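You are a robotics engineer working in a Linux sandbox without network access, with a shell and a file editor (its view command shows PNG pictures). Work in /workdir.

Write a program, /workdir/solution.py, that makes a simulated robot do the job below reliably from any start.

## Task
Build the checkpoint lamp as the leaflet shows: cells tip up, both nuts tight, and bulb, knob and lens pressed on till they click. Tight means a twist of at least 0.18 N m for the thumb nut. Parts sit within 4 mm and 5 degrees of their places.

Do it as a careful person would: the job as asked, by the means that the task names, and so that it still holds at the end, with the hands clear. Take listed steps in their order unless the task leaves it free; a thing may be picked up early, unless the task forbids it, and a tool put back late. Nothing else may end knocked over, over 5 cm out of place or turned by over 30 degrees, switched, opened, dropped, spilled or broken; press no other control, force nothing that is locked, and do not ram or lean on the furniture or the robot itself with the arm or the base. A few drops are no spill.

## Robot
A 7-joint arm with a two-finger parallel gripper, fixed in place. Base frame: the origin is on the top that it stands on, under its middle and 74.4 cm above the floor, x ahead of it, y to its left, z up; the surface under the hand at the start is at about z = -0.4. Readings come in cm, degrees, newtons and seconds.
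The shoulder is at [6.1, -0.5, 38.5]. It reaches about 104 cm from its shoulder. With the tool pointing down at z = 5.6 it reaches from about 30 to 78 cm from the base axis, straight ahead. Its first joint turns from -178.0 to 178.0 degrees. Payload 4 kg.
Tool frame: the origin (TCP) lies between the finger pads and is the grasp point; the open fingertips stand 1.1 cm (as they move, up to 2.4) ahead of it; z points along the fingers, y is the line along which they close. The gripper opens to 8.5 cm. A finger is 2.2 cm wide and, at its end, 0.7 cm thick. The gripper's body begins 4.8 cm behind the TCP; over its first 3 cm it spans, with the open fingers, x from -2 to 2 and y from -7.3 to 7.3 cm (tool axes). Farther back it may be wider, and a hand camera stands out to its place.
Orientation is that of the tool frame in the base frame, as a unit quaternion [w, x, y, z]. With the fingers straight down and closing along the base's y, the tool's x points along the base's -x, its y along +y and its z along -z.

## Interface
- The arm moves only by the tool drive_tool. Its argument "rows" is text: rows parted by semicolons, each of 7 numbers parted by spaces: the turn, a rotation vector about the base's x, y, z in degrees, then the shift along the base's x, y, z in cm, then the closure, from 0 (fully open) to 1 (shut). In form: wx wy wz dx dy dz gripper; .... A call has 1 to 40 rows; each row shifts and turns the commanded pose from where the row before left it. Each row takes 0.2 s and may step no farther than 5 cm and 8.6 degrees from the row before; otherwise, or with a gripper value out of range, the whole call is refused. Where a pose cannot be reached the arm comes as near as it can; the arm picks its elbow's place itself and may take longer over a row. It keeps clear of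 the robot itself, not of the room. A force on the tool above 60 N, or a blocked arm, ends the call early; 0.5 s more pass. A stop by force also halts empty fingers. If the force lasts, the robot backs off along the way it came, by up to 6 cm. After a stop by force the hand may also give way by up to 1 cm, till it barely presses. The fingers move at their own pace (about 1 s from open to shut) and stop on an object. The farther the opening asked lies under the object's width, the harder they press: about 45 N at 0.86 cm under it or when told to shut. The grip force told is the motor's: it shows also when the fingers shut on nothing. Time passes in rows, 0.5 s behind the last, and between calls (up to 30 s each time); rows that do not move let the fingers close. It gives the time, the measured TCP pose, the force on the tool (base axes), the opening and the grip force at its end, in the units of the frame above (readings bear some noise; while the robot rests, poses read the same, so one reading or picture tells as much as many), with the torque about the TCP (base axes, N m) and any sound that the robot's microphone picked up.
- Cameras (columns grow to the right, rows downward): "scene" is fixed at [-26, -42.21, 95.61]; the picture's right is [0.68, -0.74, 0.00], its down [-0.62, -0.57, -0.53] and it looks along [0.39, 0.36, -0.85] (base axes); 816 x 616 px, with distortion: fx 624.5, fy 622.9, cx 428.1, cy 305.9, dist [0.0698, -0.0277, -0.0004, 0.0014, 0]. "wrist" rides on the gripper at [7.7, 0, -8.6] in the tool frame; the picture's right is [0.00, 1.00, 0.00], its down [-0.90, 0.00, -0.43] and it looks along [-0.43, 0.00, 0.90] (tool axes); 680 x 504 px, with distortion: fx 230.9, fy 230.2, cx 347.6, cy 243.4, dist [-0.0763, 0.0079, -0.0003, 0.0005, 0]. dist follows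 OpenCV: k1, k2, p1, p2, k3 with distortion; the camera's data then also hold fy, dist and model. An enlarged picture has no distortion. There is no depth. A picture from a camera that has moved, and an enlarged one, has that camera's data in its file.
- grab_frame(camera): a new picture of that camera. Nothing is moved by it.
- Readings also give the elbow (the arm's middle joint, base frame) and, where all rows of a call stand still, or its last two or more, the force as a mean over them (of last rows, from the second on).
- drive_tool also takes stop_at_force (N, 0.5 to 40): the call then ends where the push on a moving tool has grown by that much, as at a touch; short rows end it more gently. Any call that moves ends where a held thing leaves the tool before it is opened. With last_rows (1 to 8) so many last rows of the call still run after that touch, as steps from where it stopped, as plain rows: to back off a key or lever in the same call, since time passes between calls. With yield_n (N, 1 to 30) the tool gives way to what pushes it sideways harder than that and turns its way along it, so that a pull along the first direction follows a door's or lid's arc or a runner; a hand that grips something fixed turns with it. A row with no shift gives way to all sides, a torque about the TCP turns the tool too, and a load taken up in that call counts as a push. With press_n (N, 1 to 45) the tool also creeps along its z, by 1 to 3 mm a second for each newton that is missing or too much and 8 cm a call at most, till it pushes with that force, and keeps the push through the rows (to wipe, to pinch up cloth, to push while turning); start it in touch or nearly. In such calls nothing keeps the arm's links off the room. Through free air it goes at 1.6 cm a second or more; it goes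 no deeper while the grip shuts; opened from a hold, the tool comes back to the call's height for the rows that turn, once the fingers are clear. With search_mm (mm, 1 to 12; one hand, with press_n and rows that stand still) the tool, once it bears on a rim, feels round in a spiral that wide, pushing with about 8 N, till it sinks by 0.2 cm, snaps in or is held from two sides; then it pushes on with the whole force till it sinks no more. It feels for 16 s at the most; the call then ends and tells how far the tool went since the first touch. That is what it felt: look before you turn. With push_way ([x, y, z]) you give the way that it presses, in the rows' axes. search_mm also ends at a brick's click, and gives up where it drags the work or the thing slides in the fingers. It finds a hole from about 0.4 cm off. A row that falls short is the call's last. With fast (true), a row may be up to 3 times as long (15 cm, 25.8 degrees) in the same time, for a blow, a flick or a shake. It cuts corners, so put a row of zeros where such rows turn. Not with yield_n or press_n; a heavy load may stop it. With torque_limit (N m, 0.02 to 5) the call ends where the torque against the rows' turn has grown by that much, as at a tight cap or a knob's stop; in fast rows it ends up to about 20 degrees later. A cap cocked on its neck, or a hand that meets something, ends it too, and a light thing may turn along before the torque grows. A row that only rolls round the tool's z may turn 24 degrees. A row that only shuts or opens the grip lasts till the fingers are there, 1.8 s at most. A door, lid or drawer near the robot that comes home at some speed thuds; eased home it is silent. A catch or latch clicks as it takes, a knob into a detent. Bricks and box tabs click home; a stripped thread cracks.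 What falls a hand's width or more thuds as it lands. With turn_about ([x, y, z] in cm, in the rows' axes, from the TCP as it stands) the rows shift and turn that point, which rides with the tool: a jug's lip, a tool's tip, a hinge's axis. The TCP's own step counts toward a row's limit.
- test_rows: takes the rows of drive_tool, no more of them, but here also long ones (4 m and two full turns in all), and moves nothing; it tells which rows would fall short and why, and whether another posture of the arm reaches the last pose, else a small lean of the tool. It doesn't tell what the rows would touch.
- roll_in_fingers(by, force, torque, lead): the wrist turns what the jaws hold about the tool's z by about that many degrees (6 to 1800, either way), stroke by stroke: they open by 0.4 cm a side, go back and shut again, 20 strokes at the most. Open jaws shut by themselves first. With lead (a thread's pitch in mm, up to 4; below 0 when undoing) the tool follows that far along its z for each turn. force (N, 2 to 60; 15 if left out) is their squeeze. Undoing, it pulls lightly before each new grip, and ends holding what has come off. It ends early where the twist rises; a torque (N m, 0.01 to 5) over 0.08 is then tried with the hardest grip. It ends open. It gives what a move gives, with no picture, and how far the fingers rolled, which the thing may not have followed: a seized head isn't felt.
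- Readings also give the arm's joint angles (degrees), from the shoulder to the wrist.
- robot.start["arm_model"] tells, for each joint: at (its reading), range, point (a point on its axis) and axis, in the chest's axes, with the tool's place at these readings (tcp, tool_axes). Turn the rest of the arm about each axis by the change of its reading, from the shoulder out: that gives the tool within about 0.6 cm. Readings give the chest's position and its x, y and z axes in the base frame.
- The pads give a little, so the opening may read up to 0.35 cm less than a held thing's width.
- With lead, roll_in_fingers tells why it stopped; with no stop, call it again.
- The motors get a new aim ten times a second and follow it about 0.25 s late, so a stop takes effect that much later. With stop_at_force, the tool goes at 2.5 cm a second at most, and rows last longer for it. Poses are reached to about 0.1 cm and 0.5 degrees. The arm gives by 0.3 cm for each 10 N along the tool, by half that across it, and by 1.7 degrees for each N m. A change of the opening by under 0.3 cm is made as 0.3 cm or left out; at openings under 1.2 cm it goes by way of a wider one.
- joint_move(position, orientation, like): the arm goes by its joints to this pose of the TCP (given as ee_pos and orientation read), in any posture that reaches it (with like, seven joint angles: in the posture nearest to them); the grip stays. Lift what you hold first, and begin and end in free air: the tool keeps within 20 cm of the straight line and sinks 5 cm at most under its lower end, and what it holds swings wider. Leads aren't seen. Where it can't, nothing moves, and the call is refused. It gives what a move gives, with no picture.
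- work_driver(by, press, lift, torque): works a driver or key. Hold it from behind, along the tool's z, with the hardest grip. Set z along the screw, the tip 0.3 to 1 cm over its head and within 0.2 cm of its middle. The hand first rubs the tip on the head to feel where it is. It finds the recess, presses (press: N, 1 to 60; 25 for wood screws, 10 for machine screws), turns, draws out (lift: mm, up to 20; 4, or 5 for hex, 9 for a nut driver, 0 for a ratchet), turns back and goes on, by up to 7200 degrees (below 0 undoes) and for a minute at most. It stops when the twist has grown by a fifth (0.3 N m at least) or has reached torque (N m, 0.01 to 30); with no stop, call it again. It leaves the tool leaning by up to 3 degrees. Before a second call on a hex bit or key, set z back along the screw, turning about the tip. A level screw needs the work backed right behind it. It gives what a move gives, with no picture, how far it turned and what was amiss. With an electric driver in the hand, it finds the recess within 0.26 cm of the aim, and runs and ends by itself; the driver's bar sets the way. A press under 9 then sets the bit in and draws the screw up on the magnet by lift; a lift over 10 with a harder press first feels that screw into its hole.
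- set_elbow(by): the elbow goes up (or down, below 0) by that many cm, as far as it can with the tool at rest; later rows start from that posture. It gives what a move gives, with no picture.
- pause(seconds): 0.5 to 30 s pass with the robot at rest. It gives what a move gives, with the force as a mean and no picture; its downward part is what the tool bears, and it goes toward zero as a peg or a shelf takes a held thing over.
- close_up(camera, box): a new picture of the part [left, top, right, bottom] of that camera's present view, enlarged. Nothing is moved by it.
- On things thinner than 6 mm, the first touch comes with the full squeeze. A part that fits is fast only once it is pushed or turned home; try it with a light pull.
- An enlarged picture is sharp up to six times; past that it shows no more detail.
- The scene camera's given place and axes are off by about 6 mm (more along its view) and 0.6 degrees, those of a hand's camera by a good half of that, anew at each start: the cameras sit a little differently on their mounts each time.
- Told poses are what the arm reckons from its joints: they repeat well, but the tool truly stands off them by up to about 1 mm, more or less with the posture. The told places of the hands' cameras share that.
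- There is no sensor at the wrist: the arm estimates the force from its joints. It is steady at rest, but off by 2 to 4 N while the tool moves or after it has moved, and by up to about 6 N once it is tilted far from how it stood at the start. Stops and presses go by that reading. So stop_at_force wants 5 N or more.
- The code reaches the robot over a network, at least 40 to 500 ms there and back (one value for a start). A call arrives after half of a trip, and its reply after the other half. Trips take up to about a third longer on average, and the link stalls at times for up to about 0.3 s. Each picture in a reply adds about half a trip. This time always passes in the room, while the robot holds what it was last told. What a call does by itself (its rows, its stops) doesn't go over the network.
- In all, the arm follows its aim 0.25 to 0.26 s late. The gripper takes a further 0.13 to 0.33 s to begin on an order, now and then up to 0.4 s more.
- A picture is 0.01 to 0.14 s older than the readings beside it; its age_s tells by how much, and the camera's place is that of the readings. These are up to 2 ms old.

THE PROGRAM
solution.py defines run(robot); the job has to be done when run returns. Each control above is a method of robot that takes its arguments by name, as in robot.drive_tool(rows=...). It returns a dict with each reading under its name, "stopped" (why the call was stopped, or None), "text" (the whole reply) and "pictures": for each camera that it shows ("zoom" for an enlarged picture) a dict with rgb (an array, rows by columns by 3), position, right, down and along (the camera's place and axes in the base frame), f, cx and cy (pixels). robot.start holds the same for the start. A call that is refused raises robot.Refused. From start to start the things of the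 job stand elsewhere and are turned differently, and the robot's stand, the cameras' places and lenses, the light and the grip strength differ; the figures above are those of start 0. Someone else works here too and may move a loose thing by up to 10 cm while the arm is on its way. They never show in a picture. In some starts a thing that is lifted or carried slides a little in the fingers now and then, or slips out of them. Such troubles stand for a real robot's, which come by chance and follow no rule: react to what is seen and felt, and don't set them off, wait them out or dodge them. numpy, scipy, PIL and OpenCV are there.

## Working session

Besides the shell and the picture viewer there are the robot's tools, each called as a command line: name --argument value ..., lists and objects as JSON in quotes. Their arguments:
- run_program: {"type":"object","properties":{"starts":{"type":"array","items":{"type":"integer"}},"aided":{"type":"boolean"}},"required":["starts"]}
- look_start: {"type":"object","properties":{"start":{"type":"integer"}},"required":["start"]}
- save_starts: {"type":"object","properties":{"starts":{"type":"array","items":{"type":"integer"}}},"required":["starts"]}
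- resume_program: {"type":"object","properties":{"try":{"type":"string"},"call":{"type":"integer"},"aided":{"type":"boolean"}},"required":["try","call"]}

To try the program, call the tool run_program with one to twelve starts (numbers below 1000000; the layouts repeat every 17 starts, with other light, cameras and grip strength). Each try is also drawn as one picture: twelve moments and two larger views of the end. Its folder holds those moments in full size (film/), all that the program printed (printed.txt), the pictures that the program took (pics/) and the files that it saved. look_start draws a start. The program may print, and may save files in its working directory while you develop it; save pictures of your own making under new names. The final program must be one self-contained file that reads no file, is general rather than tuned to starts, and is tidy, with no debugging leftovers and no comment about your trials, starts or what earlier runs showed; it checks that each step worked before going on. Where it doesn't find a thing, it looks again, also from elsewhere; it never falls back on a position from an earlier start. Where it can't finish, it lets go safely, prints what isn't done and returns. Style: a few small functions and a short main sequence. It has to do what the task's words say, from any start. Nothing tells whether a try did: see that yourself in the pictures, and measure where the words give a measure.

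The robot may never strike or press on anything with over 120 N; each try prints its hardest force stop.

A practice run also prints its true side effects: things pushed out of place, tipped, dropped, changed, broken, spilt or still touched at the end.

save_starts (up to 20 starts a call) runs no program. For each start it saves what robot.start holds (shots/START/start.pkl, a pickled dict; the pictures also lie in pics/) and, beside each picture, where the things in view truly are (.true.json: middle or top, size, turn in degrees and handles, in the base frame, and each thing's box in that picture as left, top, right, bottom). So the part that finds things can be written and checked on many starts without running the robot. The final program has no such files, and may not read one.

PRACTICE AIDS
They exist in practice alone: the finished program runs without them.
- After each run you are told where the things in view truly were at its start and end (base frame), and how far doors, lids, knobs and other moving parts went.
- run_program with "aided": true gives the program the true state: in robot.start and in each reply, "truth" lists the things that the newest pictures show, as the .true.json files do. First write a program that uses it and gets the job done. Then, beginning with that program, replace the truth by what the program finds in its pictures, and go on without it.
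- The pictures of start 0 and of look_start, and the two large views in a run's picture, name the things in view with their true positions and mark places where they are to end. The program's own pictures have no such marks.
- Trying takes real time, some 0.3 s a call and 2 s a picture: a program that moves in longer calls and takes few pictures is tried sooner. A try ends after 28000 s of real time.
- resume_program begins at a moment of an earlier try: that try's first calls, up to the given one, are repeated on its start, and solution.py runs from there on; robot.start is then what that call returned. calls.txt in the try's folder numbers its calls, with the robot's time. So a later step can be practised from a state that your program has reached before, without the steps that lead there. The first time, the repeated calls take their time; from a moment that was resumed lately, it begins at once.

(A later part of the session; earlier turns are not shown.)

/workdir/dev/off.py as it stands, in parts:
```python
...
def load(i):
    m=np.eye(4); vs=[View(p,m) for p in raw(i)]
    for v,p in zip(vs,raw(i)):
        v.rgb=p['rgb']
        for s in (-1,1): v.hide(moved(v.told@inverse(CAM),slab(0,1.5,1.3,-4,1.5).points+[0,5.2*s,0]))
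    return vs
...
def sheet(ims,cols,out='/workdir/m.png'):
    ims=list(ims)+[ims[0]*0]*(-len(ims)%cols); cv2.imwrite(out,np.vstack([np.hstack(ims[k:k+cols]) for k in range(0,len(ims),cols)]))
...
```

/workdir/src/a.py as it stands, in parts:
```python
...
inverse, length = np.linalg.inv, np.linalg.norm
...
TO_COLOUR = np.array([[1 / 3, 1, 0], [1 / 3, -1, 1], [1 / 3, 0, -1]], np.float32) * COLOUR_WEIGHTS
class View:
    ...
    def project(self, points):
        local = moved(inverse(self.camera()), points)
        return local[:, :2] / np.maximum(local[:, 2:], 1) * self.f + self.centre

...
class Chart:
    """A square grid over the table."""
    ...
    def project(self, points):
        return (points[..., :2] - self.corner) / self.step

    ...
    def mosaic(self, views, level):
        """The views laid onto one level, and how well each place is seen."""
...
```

View /workdir/m.png

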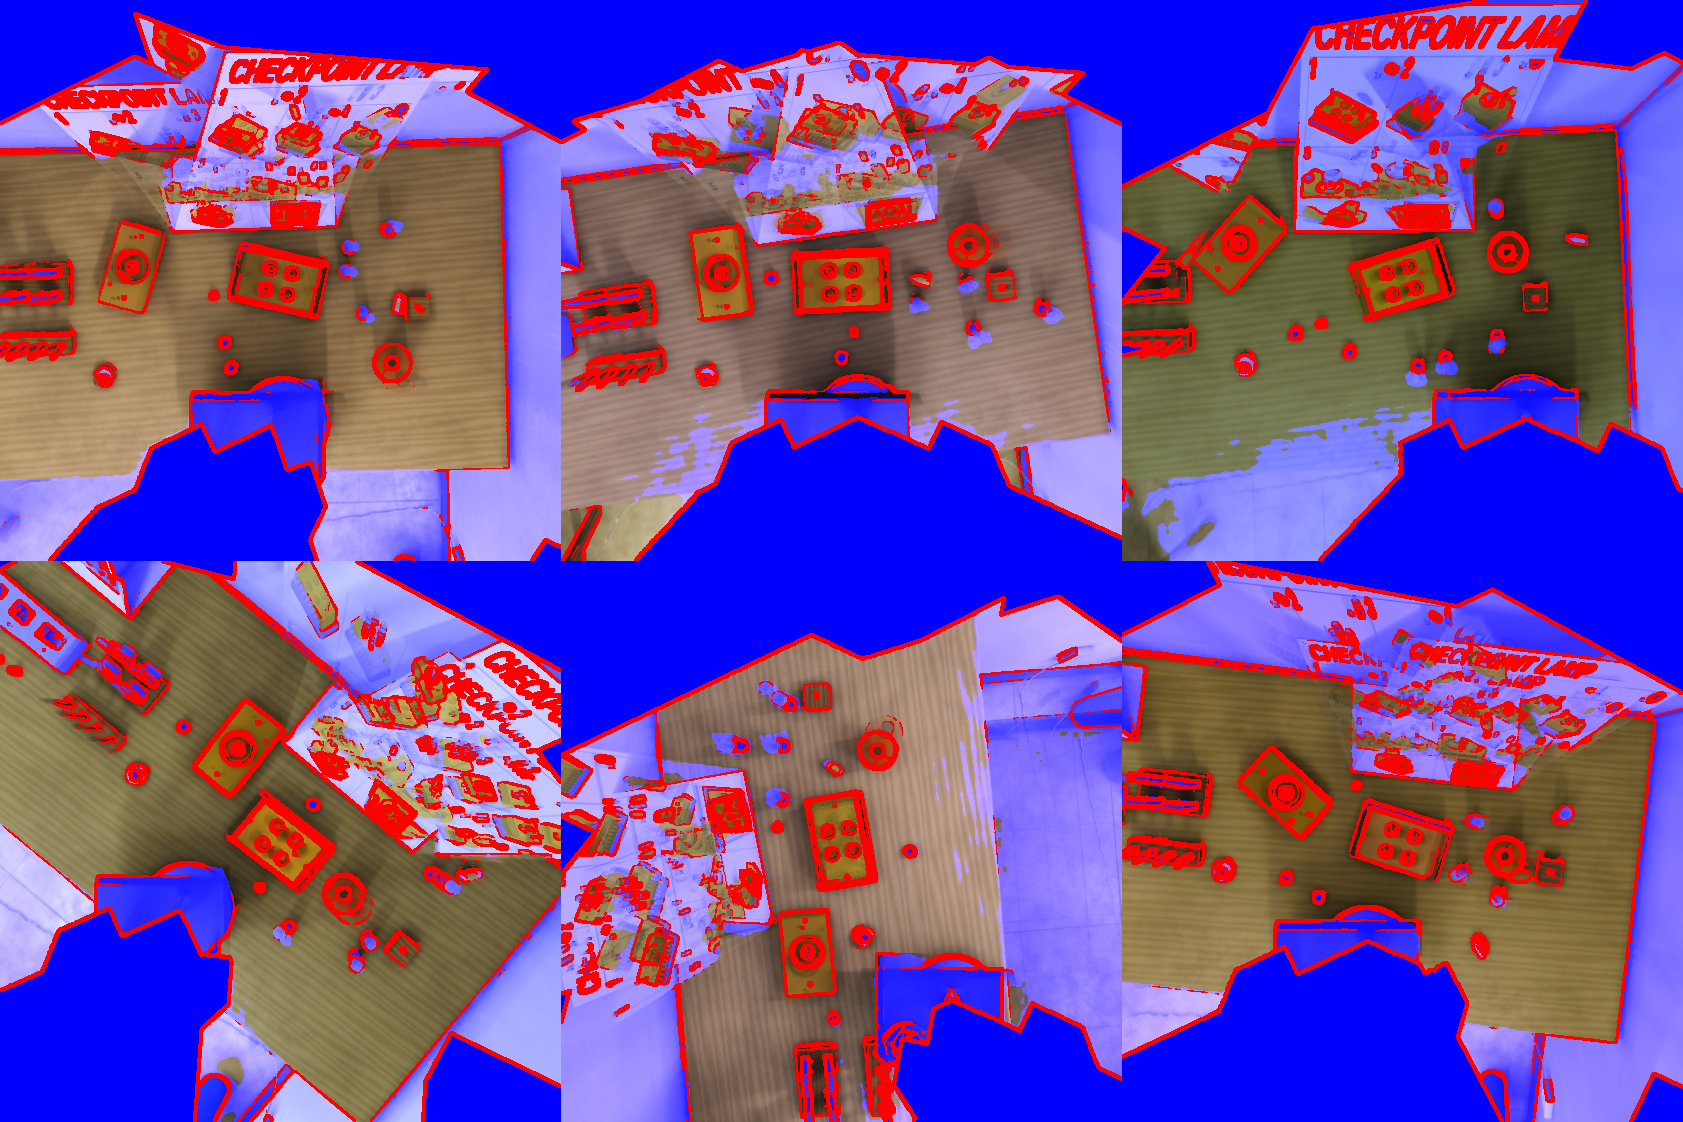

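```bash
cd /workdir/dev && cat > t6.py <<'E'
from off import *
ims=[]
for i in (1,11,15):
    vs=load(i)
    for z in (7,10):
        ch=Chart((8,5),20,.1); im,seen=ch.mosaic(vs,z)
        rgb=np.uint8(np.clip((np.exp(im@inverse(TO_COLOUR))-12)*2,0,255))[...,::-1].copy()
        cv2.polylines(rgb,[np.int32(ch.project(np.array([[12,-8],[12,19],[-12,19],[-12,-8.]])))],True,(0,255,0))
        ims.append(np.ascontiguousarray(rgb.transpose(1,0,2)[::-1,::-1]))
for f in ('../runs/010_start11/film/10_760s.png','../data/sv8/000_scene.png'): ims.append(cv2.resize(cv2.imread(f),(401,401),interpolation=cv2.INTER_AREA))
sheet(ims,4)
E
python3 t6.py
```

```text
(no output)
```

View /workdir/m.png

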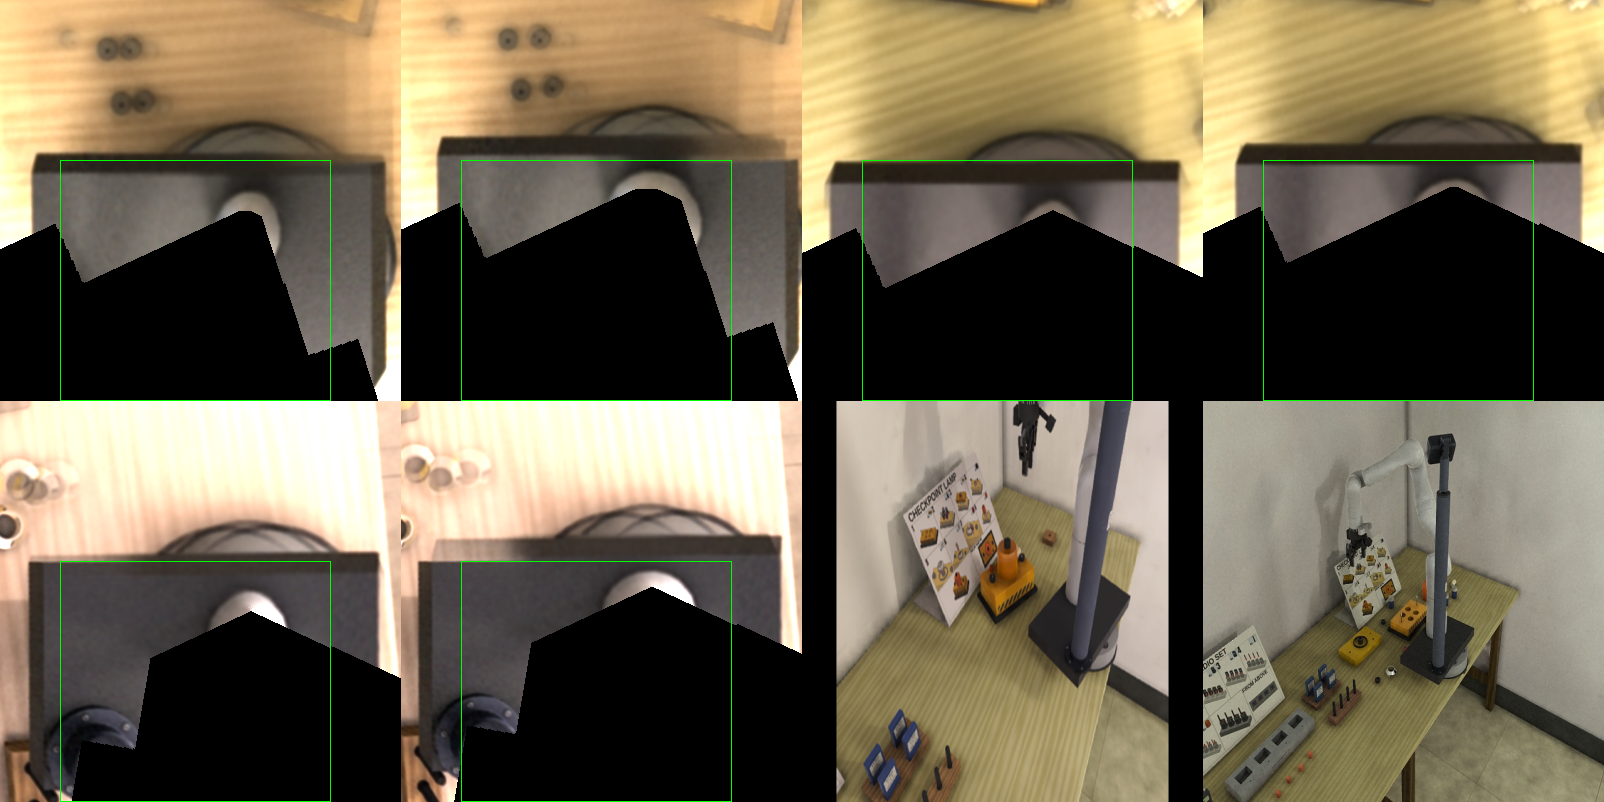

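```bash
cd /workdir
grep -hE "^(over|touch|press|down|grip|open|lift)" runs/010_start11/log.txt | cut -c1-330 | head -30; grep -h "^roll" runs/009_start11/log.txt | cut -c1-420 | head -5;  grep -h "^jump" runs/010_start11/log.txt | cut -c1-170 | head
```

```text
over [0.01 0.05 1.45] t676.9 p[34.37, 9.26, 15.73] [-70.2, 45.5, -0.2] F[-1.4, 2.2, 1.2] Tz0.02 w2.13 g37.7 | 
touch [0.03 0.05 1.45] t678.7 p[34.39, 9.26, 15.73] [-70.1, 45.4, -0.2] F[-1.3, 2.5, -0.1] Tz-0.05 w2.13 g37.4 | stopped in row 4: the force on the tool changed by as much as was asked; the commanded pose now lies on the row's line, as far along as the tool got
press [0.   0.08 1.37] t681.5 p[34.36, 9.29, 15.65] [-69.7, 46.3, 0.2] F[-0.9, 0.0, 24.0] Tz0.05 w2.13 g37.9 | mean force: [-1.03, 0.06, 22.43]
open t684.0 p[34.34, 9.31, 15.65] [-69.7, 46.3, 0.2] F[-1.4, 3.0, -0.6] Tz-0.08 w2.97 g0.1 | mean force: [-1.35, 3.06, -0.36]
down t693.9 p[16.27, 31.65, 2.77] [60.1, 0.3, -0.2] F[0.7, 1.5, -1.9] Tz-0.01 w3.29 g0.1 | 
grip t695.4 p[16.27, 31.64, 2.78] [60.1, 0.3, -0.2] F[0.6, 1.6, -1.8] Tz-0.01 w1.61 g37.7 | mean force: [0.7, 1.53, -1.84]
lift t698.5 p[16.32, 31.6, 17.72] [60.1, 0.3, -0.2] F[-0.1, -1.6, -2.6] Tz-0.02 w1.61 g37.7 | mean force: [-0.03, -1.55, -2.61]
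over [-0.02  0.04  1.36] t705.0 p[38.87, 14.92, 12.22] [44.3, -0.1, -0.1] F[3.0, 1.2, -2.5] Tz0.03 w1.61 g37.8 | 
touch [-0.02 -0.02  0.2 ] t709.0 p[38.87, 14.86, 11.06] [44.3, -0.1, -0.1] F[0.8, -0.7, 1.1] Tz0.04 w1.61 g38.0 | stopped in row 14: the force on the tool changed by as much as was asked; the commanded pose now lies on the row's line, as far along as the tool got
press [ 0.11  0.02 -0.48] t711.7 p[39.0, 14.9, 10.38] [44.3, -0.2, -0.2] F[-4.1, -2.7, 21.4] Tz0.01 w1.57 g37.5 | mean force: [-3.86, -3.42, 19.53] / heard: snap
open t713.8 p[38.99, 14.91, 10.38] [44.3, -0.2, -0.2] F[-0.2, -0.9, -1.5] Tz0.02 w2.34 g0.3 | mean force: [-0.23, -1.0, -1.25]
down t723.6 p[40.34, -9.06, 10.35] [-89.8, 0.1, -0.1] F[1.1, 1.5, 0.4] Tz0.14 w4.27 g0.1 | 
grip t725.6 p[40.36, -9.04, 10.39] [-89.8, 0.2, 0.0] F[1.5, 1.3, 0.8] Tz0.12 w2.73 g37.7 | mean force: [1.31, 1.31, 0.64]
lift t728.9 p[40.43, -8.95, 25.24] [-89.8, 0.2, 0.0] F[2.3, 1.4, -1.5] Tz0.05 w2.73 g37.5 | mean force: [1.78, 1.33, -1.83]
over [-0.04  0.11  6.07] t734.9 p[33.96, 10.3, 24.44] [-70.3, -0.2, -0.0] F[0.5, 1.2, -3.7] Tz0.09 w2.73 g37.3 | 
touch [-0.02  0.01  0.29] t742.1 p[33.98, 10.2, 18.66] [-70.3, 0.0, 0.0] F[-0.1, 1.4, -0.4] Tz0.09 w2.73 g37.4 | stopped in row 31: the force on the tool changed by as much as was asked; the commanded pose now lies on the row's line, as far along as the tool got
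press [-0.03 -0.01 -0.18] t744.9 p[33.97, 10.18, 18.19] [-70.3, 0.0, 0.3] F[-2.0, -3.5, 26.5] Tz-0.01 w2.73 g37.6 | mean force: [-2.55, -2.21, 24.17] / heard: snap
open t747.4 p[33.96, 10.18, 18.19] [-70.3, 0.0, 0.3] F[1.1, 0.3, -1.1] Tz0.06 w3.46 g0.1 | mean force: [1.21, 0.23, -0.99]
roll t264.9 p[35.3, 17.77, 11.96] [170.0, -0.2, 0.7] F[0.7, 0.1, -0.3] Tz0.06 w3.85 g0.1 | mean force: [0.69, -0.14, -0.3] / fingers rolled: 930.0 / strokes: 6
roll t326.0 p[35.19, 17.77, 11.73] [169.6, -0.1, 0.2] F[0.0, -1.3, -1.7] Tz-0.01 w3.85 g0.1 | mean force: [-0.1, -1.21, -1.73] / fingers rolled: 720.0 / strokes: 5
roll t387.6 p[35.26, 17.74, 11.49] [169.4, -0.0, -0.5] F[1.5, 0.5, -0.6] Tz-0.12 w3.85 g0.1 | mean force: [1.4, 0.43, -0.56] / fingers rolled: 720.0 / strokes: 5
roll t487.0 p[32.83, 2.42, 11.0] [129.6, 0.3, 0.0] F[1.1, -1.0, -0.1] Tz0.02 w3.85 g0.1 | mean force: [1.17, -0.9, -0.05] / fingers rolled: 970.0 / strokes: 6
roll t548.2 p[32.86, 2.39, 10.84] [129.4, 0.1, 0.7] F[-0.3, -1.4, 0.1] Tz-0.16 w3.85 g0.1 | mean force: [-0.32, -1.04, -0.74] / fingers rolled: 720.0 / strokes: 5
jump n24 dt5.6 err[-0.01 -0.01 -0.11] q[-8.5, 40.1, 12.8, 120.8, -46.2, 64.1, -11.7] like[-18.  40.   0. 120. -41.  59. -18.] t673.2 p[34.35, 9.2, 19.33] [-70.2, 44.9, -0
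jump n17 dt4.5 err[0.   0.05 0.02] q[69.1, 26.1, -3.6, 125.4, 3.6, 28.9, -15.5] like[ 72.  26.   0. 126.   0.  28. -12.] t689.8 p[16.3, 31.65, 17.74] [60.0, 0.3, -0.2] F[
jump n8 dt2.8 err[ 0.03 -0.06  0.05] q[23.2, 30.6, -1.3, 121.6, 1.6, 27.7, 18.0] like[ 24.  31.   0. 122.  -0.  28.  20.] t701.3 p[38.92, 14.82, 15.98] [43.8, -0.1, -0.1]
jump n16 dt4.3 err[-0.07  0.03 -0.11] q[14.2, 20.8, 37.9, 117.8, -17.6, 47.0, -56.1] like[-15.  18.   0. 116.  -0.  45. -75.] t719.4 p[40.33, -8.97, 25.14] [-90.2, 0.2, 0
jump n6 dt2.2 err[ 0.01  0.01 -0.03] q[47.8, 9.1, 31.7, 123.8, -6.0, 48.7, -82.5] like[ 20.   9.   0. 123.  -0.  48. -90.] t731.1 p[34.01, 10.2, 28.18] [-70.2, -0.2, -0.1
jump n9 dt3.0 err[ 0.06  0.06 -0.08] q[31.0, -2.0, 30.3, 119.6, 1.4, 62.3, -1.2] like[  0.  -1.   0. 119.  -0.  62.   0.] t751.7 p[33.06, 0.06, 34.92] [0.2, 0.1, -0.2] F[
```

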